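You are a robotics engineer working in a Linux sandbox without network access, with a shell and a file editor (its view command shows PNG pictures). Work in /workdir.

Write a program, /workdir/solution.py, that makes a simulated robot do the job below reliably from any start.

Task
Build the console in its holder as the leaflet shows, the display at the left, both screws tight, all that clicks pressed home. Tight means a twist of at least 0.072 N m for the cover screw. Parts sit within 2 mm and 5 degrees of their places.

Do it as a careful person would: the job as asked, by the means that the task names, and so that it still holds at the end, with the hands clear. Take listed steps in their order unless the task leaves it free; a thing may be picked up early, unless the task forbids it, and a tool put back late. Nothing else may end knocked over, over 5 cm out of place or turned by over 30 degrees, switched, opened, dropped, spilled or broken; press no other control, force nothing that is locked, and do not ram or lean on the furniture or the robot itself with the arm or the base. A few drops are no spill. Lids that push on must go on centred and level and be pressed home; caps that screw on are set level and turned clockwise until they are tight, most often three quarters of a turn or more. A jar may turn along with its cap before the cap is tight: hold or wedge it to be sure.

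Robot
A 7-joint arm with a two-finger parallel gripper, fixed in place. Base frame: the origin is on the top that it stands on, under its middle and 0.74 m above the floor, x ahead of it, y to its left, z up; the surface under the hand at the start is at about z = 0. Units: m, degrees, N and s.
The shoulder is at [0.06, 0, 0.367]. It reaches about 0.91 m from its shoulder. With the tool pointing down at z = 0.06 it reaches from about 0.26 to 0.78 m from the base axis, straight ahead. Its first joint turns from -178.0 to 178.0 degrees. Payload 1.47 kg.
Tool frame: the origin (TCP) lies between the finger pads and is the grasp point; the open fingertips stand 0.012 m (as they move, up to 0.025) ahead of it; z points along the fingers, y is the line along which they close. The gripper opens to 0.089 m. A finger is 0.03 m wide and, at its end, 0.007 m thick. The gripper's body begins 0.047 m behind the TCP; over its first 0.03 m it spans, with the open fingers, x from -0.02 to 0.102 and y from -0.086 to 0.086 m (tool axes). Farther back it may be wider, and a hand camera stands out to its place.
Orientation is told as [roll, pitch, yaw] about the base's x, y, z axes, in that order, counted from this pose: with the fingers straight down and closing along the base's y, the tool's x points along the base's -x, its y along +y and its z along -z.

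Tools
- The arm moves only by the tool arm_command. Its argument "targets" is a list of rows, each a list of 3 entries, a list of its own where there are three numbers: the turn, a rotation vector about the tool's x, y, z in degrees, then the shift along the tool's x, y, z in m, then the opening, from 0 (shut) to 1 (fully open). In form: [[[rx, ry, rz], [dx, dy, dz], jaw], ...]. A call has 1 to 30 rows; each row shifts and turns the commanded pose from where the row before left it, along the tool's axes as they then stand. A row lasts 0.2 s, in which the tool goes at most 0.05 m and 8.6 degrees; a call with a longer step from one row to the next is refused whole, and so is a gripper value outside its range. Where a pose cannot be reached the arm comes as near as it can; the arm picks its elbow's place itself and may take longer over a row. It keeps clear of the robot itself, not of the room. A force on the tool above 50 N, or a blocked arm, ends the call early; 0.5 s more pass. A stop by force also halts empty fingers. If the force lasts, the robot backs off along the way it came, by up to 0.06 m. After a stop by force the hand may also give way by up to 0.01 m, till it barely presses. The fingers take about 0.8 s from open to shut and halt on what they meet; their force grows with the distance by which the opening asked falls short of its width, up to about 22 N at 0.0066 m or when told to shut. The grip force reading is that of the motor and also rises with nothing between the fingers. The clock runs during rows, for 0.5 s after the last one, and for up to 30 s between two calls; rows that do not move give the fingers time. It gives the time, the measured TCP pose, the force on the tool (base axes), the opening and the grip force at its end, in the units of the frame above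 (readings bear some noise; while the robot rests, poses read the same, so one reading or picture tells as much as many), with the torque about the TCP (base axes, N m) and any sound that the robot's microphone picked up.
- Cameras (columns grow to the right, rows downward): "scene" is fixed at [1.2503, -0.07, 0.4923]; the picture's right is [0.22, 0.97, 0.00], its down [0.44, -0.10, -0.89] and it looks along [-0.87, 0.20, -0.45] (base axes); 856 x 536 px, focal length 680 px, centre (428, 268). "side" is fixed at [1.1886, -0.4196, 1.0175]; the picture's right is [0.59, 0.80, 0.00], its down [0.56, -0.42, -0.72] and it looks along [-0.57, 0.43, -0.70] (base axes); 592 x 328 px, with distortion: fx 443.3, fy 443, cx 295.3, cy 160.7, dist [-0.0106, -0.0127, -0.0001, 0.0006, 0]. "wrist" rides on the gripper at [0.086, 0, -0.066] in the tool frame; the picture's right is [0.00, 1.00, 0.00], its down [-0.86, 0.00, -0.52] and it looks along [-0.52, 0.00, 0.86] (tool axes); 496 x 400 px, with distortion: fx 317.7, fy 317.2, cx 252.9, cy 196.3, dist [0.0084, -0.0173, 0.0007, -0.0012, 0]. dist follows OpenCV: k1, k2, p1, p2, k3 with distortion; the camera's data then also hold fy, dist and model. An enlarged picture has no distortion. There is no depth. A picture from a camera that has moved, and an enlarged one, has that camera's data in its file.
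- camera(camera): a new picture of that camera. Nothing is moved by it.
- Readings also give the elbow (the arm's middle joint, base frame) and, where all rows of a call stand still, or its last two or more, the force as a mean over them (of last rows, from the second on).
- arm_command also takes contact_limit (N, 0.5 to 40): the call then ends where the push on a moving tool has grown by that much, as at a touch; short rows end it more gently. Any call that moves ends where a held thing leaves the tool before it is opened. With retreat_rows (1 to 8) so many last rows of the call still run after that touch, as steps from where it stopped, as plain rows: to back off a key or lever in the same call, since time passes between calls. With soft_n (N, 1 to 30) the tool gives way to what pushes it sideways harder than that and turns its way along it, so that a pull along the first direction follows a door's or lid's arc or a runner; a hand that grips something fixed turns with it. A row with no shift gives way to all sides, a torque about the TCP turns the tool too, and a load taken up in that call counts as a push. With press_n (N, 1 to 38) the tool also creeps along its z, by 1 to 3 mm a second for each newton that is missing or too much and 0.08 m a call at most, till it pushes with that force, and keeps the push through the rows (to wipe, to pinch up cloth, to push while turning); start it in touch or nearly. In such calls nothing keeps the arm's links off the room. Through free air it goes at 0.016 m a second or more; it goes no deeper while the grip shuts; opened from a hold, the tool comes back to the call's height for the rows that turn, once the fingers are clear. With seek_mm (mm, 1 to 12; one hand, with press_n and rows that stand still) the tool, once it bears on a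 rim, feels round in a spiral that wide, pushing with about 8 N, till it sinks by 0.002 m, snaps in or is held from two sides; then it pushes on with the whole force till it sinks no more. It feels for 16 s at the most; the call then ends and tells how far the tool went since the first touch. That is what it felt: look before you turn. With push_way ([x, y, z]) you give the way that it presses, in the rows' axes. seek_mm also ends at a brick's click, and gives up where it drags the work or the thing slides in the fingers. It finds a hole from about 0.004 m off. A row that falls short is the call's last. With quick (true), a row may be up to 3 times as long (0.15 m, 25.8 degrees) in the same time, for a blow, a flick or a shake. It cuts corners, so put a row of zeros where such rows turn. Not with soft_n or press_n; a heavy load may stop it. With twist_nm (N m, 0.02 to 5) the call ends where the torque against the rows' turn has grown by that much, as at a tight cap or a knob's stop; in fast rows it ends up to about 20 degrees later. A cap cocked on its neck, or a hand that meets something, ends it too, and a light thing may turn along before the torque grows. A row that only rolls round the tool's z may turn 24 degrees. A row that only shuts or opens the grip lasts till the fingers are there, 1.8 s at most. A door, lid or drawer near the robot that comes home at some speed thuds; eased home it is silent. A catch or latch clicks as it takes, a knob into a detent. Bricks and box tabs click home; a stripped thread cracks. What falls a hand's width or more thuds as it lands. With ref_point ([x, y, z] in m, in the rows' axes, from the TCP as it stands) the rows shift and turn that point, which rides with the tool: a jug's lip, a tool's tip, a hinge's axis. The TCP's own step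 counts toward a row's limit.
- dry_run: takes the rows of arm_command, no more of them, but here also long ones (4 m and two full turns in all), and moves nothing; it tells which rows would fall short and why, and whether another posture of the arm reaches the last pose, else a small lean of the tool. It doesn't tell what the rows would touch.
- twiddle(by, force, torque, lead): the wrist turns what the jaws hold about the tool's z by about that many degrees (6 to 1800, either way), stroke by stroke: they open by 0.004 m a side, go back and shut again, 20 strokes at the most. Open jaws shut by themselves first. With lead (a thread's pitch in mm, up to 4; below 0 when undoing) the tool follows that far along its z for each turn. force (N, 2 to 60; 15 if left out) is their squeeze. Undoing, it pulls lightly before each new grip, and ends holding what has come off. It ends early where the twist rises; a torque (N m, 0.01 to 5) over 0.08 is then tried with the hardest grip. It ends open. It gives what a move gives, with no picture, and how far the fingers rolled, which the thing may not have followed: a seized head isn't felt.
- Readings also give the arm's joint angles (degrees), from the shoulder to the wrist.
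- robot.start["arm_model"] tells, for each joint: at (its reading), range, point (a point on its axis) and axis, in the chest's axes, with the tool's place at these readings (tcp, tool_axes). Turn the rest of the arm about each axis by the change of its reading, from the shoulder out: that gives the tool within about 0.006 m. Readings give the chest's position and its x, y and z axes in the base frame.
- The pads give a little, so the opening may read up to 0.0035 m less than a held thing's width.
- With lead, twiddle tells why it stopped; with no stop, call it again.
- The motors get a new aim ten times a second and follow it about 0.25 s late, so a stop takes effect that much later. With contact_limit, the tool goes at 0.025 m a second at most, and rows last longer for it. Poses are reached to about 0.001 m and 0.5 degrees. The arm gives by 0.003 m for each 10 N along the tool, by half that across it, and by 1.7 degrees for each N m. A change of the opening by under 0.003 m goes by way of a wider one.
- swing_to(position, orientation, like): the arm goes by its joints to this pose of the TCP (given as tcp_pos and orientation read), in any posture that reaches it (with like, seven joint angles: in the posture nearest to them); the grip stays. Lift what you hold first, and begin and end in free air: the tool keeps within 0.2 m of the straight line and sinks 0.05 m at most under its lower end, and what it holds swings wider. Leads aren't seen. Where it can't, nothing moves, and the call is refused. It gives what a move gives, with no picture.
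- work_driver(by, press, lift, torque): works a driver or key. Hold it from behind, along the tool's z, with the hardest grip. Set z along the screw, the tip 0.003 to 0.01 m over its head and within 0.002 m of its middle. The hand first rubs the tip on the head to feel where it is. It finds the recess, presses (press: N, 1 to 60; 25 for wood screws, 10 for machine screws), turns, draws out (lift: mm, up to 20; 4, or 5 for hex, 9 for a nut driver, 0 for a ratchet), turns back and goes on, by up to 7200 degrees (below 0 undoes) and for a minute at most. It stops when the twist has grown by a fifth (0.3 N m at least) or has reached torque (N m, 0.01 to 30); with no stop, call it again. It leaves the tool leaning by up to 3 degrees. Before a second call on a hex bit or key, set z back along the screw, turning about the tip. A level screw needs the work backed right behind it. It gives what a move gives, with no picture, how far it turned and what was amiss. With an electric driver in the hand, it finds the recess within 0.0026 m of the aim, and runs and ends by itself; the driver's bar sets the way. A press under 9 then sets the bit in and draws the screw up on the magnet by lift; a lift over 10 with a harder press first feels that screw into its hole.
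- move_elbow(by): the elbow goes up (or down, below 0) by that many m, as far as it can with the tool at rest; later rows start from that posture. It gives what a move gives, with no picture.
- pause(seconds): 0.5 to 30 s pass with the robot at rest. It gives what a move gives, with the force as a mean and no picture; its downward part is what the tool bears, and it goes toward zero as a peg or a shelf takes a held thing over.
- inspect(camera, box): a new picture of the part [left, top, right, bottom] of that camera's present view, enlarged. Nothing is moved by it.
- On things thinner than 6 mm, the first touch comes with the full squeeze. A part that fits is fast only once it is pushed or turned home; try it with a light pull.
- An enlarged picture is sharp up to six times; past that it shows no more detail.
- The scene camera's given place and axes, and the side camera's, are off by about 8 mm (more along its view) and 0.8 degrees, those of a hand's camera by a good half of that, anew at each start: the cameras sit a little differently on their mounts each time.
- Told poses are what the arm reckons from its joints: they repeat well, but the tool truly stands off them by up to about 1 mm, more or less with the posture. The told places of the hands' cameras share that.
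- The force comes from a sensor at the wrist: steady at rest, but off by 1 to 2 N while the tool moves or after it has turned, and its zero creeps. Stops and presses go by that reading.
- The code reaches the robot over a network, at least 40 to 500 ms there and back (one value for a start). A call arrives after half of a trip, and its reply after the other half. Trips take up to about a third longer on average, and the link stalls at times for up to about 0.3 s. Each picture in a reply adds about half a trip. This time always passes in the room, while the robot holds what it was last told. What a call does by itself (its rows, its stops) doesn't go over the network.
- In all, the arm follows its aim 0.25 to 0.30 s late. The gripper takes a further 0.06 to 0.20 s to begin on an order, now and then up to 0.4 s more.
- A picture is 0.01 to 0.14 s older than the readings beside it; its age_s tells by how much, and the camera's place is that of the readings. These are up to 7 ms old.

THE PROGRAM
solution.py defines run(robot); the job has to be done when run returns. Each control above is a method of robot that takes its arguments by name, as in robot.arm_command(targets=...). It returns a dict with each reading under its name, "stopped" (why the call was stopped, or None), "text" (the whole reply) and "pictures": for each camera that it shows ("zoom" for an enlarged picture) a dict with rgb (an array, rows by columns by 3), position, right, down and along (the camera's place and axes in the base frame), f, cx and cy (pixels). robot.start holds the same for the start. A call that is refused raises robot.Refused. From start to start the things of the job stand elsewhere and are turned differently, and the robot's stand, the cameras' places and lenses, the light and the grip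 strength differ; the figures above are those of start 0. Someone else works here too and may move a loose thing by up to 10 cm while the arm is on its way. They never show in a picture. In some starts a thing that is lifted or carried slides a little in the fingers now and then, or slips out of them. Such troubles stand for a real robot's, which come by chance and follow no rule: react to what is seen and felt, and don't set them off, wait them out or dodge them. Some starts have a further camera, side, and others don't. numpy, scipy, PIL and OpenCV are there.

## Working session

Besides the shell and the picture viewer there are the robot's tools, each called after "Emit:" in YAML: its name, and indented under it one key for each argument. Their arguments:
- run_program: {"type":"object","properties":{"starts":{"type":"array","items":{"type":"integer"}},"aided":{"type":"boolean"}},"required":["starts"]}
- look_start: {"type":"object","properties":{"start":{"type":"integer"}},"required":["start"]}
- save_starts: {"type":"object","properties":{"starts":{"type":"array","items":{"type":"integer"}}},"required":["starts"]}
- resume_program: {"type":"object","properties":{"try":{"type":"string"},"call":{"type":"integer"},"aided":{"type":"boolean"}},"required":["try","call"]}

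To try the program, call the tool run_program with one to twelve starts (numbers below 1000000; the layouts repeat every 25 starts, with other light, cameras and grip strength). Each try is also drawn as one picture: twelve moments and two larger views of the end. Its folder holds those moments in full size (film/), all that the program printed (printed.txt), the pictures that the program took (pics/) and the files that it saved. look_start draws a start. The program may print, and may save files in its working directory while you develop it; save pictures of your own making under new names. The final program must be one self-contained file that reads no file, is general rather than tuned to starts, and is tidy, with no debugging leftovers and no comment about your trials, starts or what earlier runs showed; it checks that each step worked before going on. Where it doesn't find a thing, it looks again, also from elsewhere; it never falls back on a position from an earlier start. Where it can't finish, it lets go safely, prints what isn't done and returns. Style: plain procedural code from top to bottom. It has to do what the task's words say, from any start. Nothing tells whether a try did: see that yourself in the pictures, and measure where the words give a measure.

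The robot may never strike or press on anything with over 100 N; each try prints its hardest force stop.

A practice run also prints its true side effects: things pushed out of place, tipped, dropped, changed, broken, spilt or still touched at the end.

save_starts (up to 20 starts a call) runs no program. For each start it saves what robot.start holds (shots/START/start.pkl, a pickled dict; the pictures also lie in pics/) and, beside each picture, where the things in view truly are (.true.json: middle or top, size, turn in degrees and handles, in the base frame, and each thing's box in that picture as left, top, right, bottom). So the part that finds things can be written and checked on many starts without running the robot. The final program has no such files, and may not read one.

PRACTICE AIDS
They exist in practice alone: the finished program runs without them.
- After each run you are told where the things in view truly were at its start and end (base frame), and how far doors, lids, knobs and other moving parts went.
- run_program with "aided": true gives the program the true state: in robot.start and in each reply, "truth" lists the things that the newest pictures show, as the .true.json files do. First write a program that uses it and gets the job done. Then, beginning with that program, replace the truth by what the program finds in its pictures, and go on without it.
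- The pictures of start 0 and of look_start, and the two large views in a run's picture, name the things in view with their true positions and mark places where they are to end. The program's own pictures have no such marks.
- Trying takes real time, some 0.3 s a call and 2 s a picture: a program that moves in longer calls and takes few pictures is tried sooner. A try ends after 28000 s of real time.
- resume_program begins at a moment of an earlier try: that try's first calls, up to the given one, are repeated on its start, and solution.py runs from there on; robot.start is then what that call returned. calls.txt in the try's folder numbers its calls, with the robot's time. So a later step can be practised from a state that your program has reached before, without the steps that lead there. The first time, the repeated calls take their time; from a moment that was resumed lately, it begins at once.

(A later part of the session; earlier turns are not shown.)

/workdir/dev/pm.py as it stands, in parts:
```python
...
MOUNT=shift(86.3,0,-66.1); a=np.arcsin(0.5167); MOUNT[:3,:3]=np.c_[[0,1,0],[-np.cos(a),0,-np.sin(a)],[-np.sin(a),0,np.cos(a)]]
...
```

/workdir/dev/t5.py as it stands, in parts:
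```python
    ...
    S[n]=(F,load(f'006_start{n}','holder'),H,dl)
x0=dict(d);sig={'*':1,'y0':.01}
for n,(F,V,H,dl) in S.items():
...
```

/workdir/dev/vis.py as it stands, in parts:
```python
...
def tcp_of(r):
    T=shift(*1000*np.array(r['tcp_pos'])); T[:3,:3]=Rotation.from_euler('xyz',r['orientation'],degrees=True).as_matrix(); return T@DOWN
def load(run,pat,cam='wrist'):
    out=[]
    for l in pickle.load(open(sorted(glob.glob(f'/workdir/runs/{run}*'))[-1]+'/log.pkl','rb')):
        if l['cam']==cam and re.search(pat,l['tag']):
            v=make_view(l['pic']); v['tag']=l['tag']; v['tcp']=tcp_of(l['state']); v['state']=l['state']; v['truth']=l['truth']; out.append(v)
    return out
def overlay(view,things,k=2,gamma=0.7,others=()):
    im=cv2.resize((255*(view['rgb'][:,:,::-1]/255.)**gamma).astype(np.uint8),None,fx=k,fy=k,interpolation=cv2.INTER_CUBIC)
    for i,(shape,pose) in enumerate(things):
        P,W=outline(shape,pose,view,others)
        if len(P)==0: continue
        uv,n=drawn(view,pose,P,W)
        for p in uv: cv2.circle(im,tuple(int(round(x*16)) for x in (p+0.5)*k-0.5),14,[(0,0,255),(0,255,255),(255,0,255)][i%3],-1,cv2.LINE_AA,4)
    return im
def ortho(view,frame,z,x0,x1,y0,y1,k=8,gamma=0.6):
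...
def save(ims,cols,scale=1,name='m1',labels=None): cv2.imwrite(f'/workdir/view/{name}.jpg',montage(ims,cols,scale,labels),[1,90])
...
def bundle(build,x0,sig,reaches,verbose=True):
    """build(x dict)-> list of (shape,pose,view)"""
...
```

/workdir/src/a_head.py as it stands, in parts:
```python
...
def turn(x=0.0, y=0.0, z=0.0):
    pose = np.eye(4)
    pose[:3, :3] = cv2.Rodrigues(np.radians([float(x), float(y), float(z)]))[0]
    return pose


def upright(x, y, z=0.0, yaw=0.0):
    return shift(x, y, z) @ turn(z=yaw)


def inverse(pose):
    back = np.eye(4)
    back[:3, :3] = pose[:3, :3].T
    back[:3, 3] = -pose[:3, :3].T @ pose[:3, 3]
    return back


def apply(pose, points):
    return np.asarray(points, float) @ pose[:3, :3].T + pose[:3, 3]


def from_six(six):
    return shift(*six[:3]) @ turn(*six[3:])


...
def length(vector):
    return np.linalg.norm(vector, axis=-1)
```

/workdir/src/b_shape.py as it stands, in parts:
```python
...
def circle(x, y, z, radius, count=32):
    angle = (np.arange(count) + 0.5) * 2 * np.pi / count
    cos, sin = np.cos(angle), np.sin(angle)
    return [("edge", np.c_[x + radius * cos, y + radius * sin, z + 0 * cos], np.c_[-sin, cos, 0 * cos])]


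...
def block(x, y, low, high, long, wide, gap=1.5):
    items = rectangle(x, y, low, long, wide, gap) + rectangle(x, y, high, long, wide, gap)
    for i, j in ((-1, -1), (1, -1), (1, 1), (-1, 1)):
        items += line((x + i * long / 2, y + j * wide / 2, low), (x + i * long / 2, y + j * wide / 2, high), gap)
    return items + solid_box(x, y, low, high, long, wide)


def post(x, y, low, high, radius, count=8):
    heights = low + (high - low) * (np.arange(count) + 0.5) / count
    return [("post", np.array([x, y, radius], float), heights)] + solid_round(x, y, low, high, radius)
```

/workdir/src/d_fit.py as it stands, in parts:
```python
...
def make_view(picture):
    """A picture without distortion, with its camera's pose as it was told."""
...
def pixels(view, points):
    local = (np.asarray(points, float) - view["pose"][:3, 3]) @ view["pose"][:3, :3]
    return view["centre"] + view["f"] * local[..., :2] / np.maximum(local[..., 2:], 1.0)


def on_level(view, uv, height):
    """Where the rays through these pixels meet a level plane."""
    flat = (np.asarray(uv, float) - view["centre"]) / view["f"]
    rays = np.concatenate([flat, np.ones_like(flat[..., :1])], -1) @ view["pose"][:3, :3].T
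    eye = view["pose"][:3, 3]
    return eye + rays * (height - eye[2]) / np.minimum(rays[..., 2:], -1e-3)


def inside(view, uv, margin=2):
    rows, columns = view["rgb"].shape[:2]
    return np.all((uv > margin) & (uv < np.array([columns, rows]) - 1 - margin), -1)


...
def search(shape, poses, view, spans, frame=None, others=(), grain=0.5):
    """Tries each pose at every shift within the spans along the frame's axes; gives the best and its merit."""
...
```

View /workdir/view/m1.jpg

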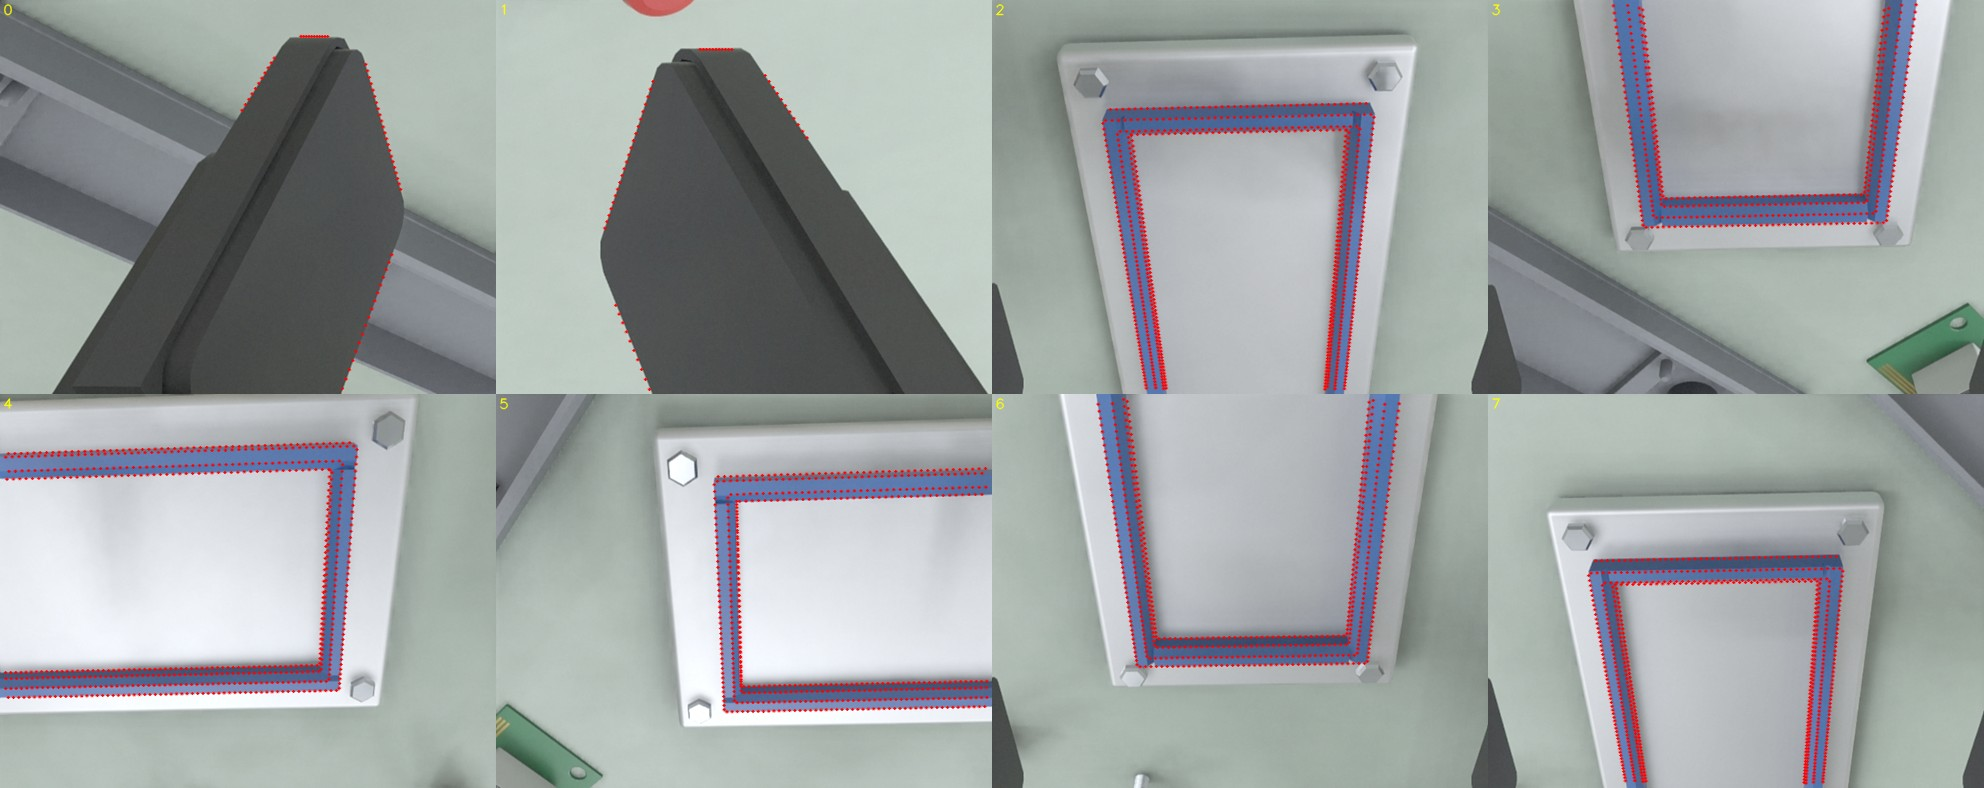

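```bash
cd /workdir && sed -i "s/p\['y3'\]/p['yb']/; s/y3=57.4/yb=57.4/; s/sig={'\*':1,'y0':.01}/sig={'*':1,'y0':.01,'pz':.01,'bx':.01}/; s/pz=11.8/pz=12.5/; s/z1=12.3/z1=11.75/" dev/t5.py && cat >> dev/t5.py <<'EOF'
def screw(p): return post(0,0,0,p['z1'],p['r'],12)+circle(0,0,0,p['r'],20)+post(0,0,p['z1'],p['z2'],p['R'],3)+circle(0,0,p['z1'],p['R'])+circle(0,0,p['z2'],p['R'])+circle(0,0,p['z3'],p['r3'])+circle(0,0,p['z3'],p['r4'])
D=from_six([p[f'd3{i}'] for i in range(6)]); V=load('006_start3','screw_')
d=dict(z1=13.5,r=2.5,R=4.5,z2=16.5,z3=18,r3=3.6,r4=2.8); x0=dict(d); sig={'*':1}
for i,v in enumerate(V):
    v['pose']=v['told']@D; T,m=search(screw(d),[upright(591,-294)],v,(5,5,0),grain=.3); print(T[:3,3],m); x0.update({f'_x{i}':T[0,3],f'_y{i}':T[1,3]})
B=lambda p:[(screw(p),upright(p[f'_x{i}'],p[f'_y{i}']),v) for i,v in enumerate(V)]
p=bundle(B,x0,sig,[.5,.5,.4,.3,.3])
save([overlay(v,[(s,T)],1,.8) for s,T,v in B(p)],4)
EOF
python dev/t5.py; cat > dev/lay.py <<'EOF'
import json,glob,numpy as np
def things(s):
    out=[]
    for k in (s%25,s%25+25):
        for f in glob.glob(f'/workdir/shots/{k}/pics/*.true.json'):
            for t in json.load(open(f))['things']:
                if not any(t['name']==u['name'] and np.allclose(t['centre'],u['centre'],atol=0.003) for u in out): out.append(t)
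    return out
if __name__=='__main__':
  for s in range(25):
    T=[t for t in things(s) if t['name'] not in('console leaflet','cross screwdriver')]
    print(s,len(T),[(t['name'],int(r),int(np.degrees(np.arctan2(t['centre'][1],t['centre'][0]-.06)))) for t in T for r in [1000*np.hypot(t['centre'][0]-.06,t['centre'][1])] if not 205<r<700])
EOF
python dev/lay.py
```

```text
8 [-0.21  0.76 -4.5  -0.24  0.06  0.03] 0.96623343
3 [-2.09  0.26  3.75 -0.44 -0.49 -0.18] 0.9662162
rms 0.099 inl 0.80 y0=44.45 y2=51.19 yb=57.39 z1=11.75 pz=12.50 px=14.93 bx=9.00 d80=-0.53 d81=0.99 d82=-4.68 d83=-0.10 d84=0.19 d85=-0.03 x8=445.20 y8=91.83 z8=0.58 a8=44.91 d30=-2.60 d31=0.69 d32=3.54 d33=-0.18 d34=-0.31 d35=-0.33 x3=474.23 y3=-122.09 z3=-0.01 a3=134.99
8 [-0.25  1.21 -4.73  0.02  0.08  0.03] 0.97311383
8 [-0.18  1.   -4.65 -0.04  0.03  0.  ] 0.98555547
8 [ 0.53  0.99 -4.58 -0.01 -0.2   0.15] 0.9114288
3 [-2.11  0.67  3.53 -0.19 -0.49 -0.19] 0.9932432
3 [-2.33  0.68  3.55 -0.12 -0.41 -0.21] 0.98566854
3 [-2.53  0.67  3.53 -0.13 -0.32 -0.24] 0.99813163
[ 591.62 -294.31    0.  ] 0.34683969616889954
[ 591.31 -294.31    0.  ] 0.35696640610694885
[ 591.31 -294.31    0.  ] 0.42838937044143677
[ 591.31 -294.61    0.  ] 0.3354191780090332
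rms 0.053 inl 0.82 z1=12.80 r=2.49 R=4.49 z2=16.03 z3=17.05 r3=3.64 r4=2.86
0 13 [('display board', 98, 6), ('cover screw', 750, 10), ('speed knob', 707, 6)]
1 13 [('yellow button', 720, 74), ('red button', 724, 77), ('cover screw', 771, 72), ('display window', 185, 18)]
2 13 [('cover screw', 744, 22)]
3 13 [('display board', 194, -4)]
4 13 [('key board', 794, -21), ('beeper', 755, -36)]
5 13 [('display board', 706, -1), ('key board', 719, -10), ('display window', 815, -4)]
6 13 [('display window', 141, 11)]
7 13 [('console cover', 718, 27), ('safety tag', 739, 15)]
8 12 [('green button', 204, 9), ('yellow button', 147, -21), ('cover screw', 180, -25)]
9 13 [('key board', 164, 12), ('cover screw', 745, -26), ('cover screw', 778, -26)]
10 13 [('console shell', 713, -15), ('green button', 118, -45), ('cover screw', 135, -86), ('display window', 788, -3)]
11 13 [('key board', 740, 8), ('cover screw', 182, -19), ('display window', 769, -6)]
12 13 []
13 12 [('display board', 758, -3), ('beeper', 767, -12), ('display window', 767, -27)]
14 12 [('key board', 716, -7), ('cover screw', 170, -7), ('display window', 753, 7)]
15 13 [('cover screw', 163, -55), ('cover screw', 146, -66), ('display window', 808, -24)]
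16 13 [('display board', 734, 2), ('key board', 729, -16), ('cover screw', 159, -10), ('cover screw', 167, -23)]
17 13 [('cover screw', 197, -73), ('display window', 792, -8), ('speed knob', 179, -52)]
18 12 [('console shell', 741, -18), ('yellow button', 180, -30), ('display window', 798, -1)]
19 13 [('display board', 199, 25), ('key board', 153, 0)]
20 12 [('cover screw', 174, -39), ('beeper', 729, -5)]
21 13 [('console shell', 737, -29), ('display board', 746, -10), ('cover screw', 189, -63)]
22 13 [('beeper', 797, -16), ('display window', 813, -22)]
23 13 [('display board', 793, -8), ('yellow button', 144, -7), ('cover screw', 151, -40), ('display window', 721, -10)]
24 13 [('key board', 166, -26), ('cover screw', 778, -26)]
```

View /workdir/view/m1.jpg

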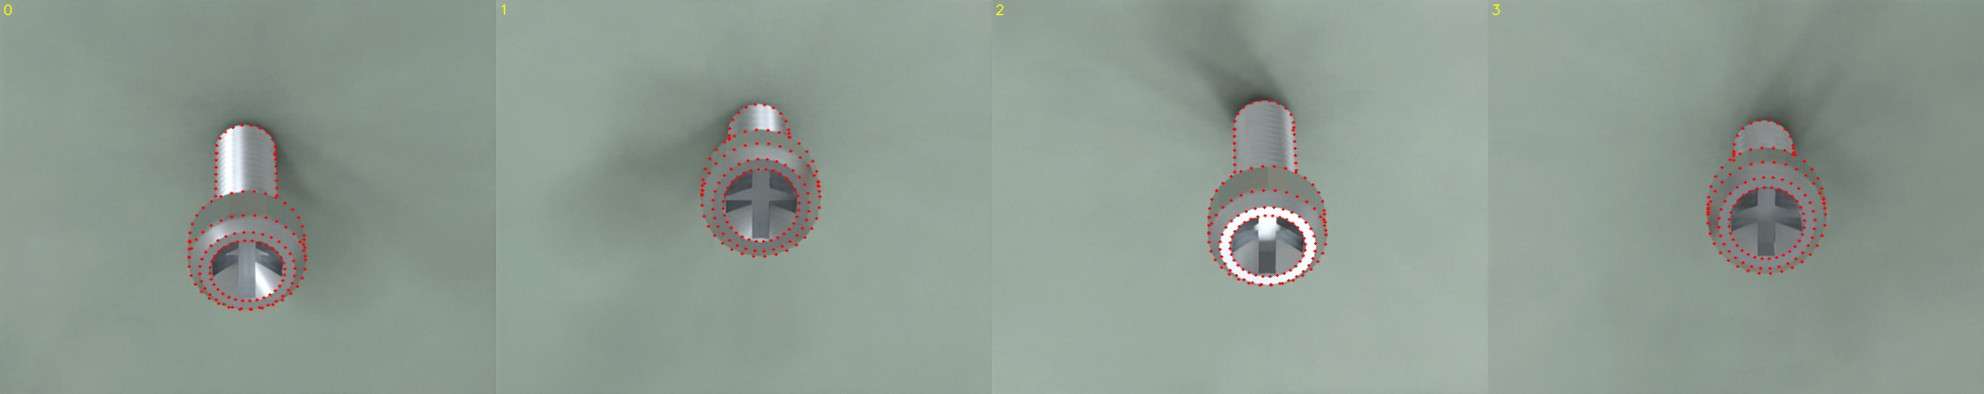

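```bash
cd /workdir && cat > dev/t6.py <<'EOF'
exec(open('/workdir/dev/pm.py').read())
D3=from_six([-2.6,.69,3.54,-.18,-.31,-.33])
V=load('007_start3','base')
for v in V: v['pose']=v['tcp']@MOUNT@D3
def stand(x1=130,y0=-120,y1=220,z0=70,z1=100): return [i for i in block((x1-170)/2,(y0+y1)/2,z0,z1,x1+170,y1-y0,8) if i[0]=='edge']+circle(0,0,0,100,80)+circle(60,0,z1,63,40)
save([overlay(v,[(stand(),np.eye(4))],2,.5) for v in V],2)
EOF
python dev/t6.py; ls runs/004_start3/pics | head -50; python - <<'EOF'
import pickle
for r in ('003_start3','004_start3','006_start3'):
    print(r,[(l['tag'],l['cam']) for l in pickle.load(open(f'/workdir/runs/{r}/log.pkl','rb')) if l['cam']!='wrist'])
EOF
```

```text
000_scene.json
000_scene.png
000_side.json
000_side.png
000_wrist.json
000_wrist.png
002_wrist.json
002_wrist.png
005_zoom.json
005_zoom.png
006_wrist.json
006_wrist.png
008_zoom.json
008_zoom.png
010_wrist.json
010_wrist.png
011_zoom.json
011_zoom.png
013_wrist.json
013_wrist.png
014_zoom.json
014_zoom.png
017_wrist.json
017_wrist.png
018_zoom.json
018_zoom.png
020_zoom.json
020_zoom.png
021_wrist.json
021_wrist.png
022_zoom.json
022_zoom.png
024_zoom.json
024_zoom.png
028_zoom.json
028_zoom.png
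030_zoom.json
030_zoom.png
032_zoom.json
032_zoom.png
035_zoom.json
035_zoom.png
037_zoom.json
037_zoom.png
038_zoom.json
038_zoom.pngTraceback (most recent call last):
  File "<stdin>", line 3, in <module>
FileNotFoundError: [Errno 2] No such file or directory: '/workdir/runs/003_start3/log.pkl'
```

View /workdir/view/m1.jpg

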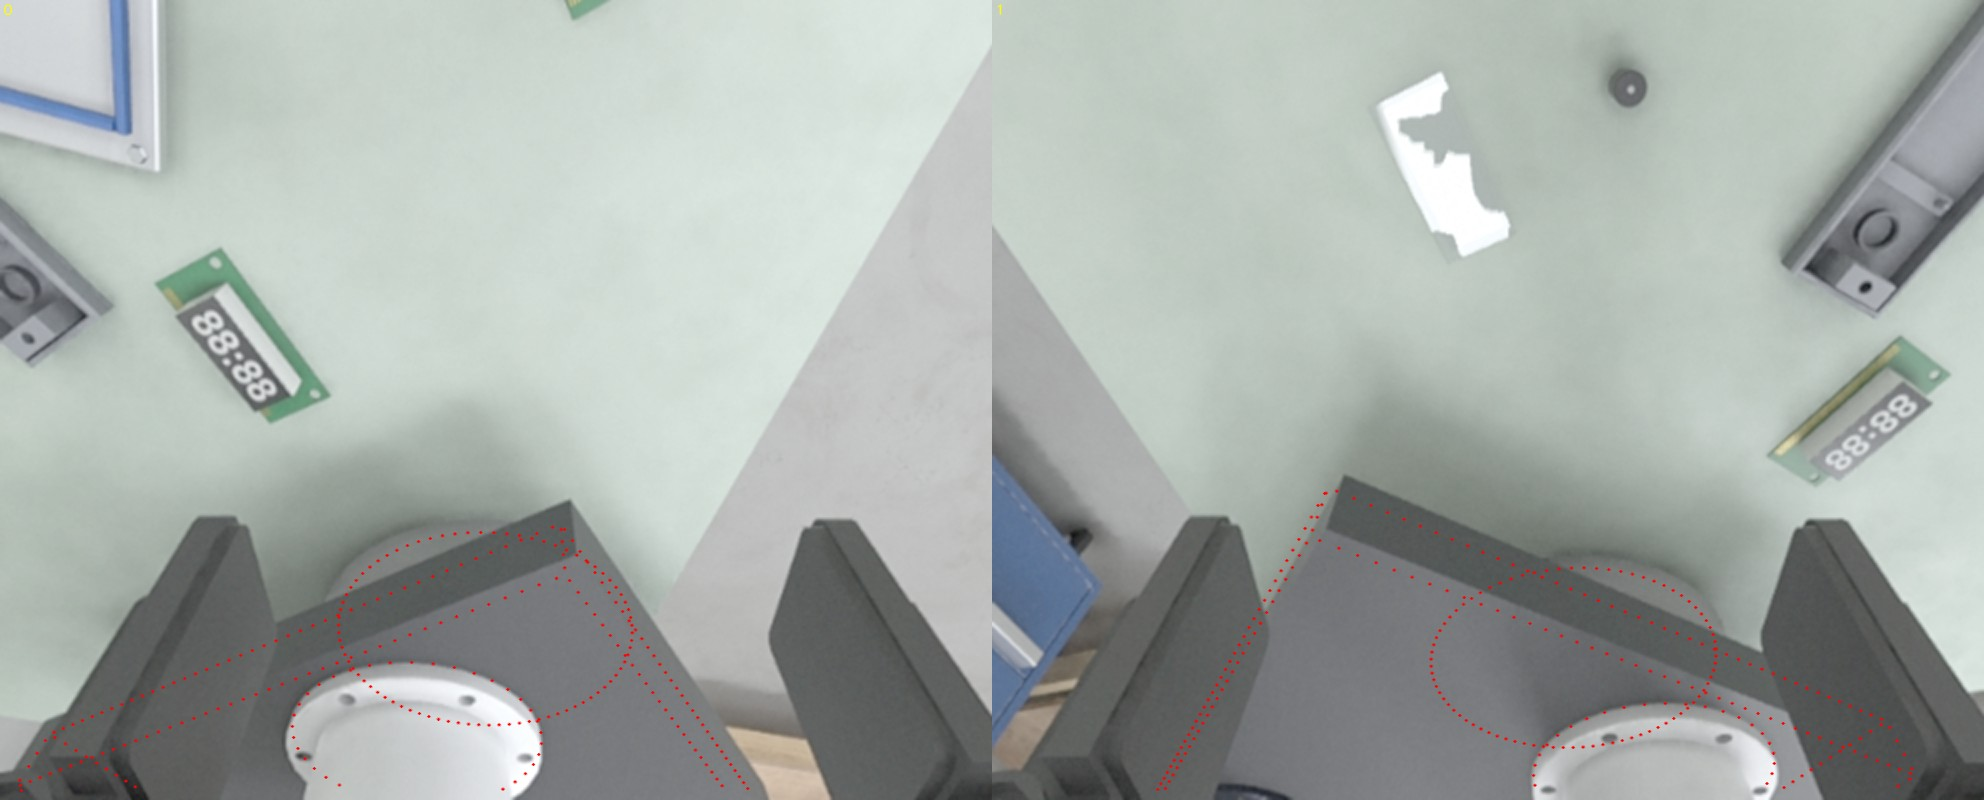

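```bash
cd /workdir && cat >> dev/t6.py <<'EOF'
for v,lo,up in((V[0],(571,500),(577,553)),(V[1],(352,476),(335,530))):
    print(on_level(v,np.array(up)/2-.25,100),[on_level(v,np.array(lo)/2-.25,z) for z in(60,70)])
print(length(on_level(V[0],np.array([460,520])/2,0)),length(on_level(V[1],np.array([1600-992,552])/2,0)))
ims=[]
for s in range(40):
    st=pickle.load(open(f'shots/{s}/start.pkl','rb')); T=tcp_of(st)
    for c in('scene','side'):
        v=make_view(st['pictures'][c]); e=apply(inverse(T),v['pose'][:3,3]); d=e/length(e)
        ok=inside(v,pixels(v,apply(T,[[0,0,-230],[0,0,20]]))).all()
        if ok and abs(d[1])>.8 and abs(d[2])<.4: ims.append(('x',abs(d[1]),ortho(v,T@turn(x=-90),0,-150,150,-40,330,2.5)))
        if ok and abs(d[0])>.8 and abs(d[2])<.4: ims.append(('y',abs(d[0]),ortho(v,T@turn(z=90)@turn(x=-90),0,-150,150,-40,330,2.5)))
print([(a,round(b,2)) for a,b,c in ims])
sel=sorted([i for i in ims if i[0]=='x'],key=lambda i:-i[1])[:2]+sorted([i for i in ims if i[0]=='y'],key=lambda i:-i[1])[:1]
if sel: save([i[2] for i in sel],3)
for r in ('004_start3','006_start3'):
    print(r,[(l['tag'],l['cam']) for l in pickle.load(open(f'/workdir/runs/{r}/log.pkl','rb')) if l['cam']!='wrist'])
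EOF
python dev/t6.py
```

```text
[ 138.36 -129.75  100.  ] [array([ 131.71, -127.24,   60.  ]), array([ 139.85, -130.47,   70.  ])]
[136.57 215.35 100.  ] [array([130.64, 214.93,  60.  ]), array([139.2 , 216.22,  70.  ])]
109.83636610478305 113.44819668954402
[]
004_start3 [('hand0_1', 'scene'), ('hand0_0', 'scene'), ('handall0', 'scene'), ('hand90_1', 'scene'), ('hand90_0.7', 'scene'), ('hand90_0.45', 'scene'), ('hand90_0.2', 'scene'), ('hand90_0', 'scene'), ('handall90', 'scene')]
006_start3 [('screw_s', 'scene')]
```

```bash
cd /workdir && cat > dev/t7.py <<'EOF'
exec(open('/workdir/dev/pm.py').read())
V=load('004_start3','handall','scene'); ims=[]
for v in V:
    T=v['tcp']; e=apply(inverse(T),v['pose'][:3,3]); print(e,v['state']['width'])
    F=T@turn(x=-90) if abs(e[1])>abs(e[0]) else T@turn(z=90)@turn(x=-90)
    ims.append(ortho(v,F,0,-140,140,-40,270,3.2))
save(ims,2)
EOF
python dev/t7.py
```

```text
[ -63.29 -682.19 -229.69] 0.0
[ 681.09  -61.5  -232.09] 0.0
```

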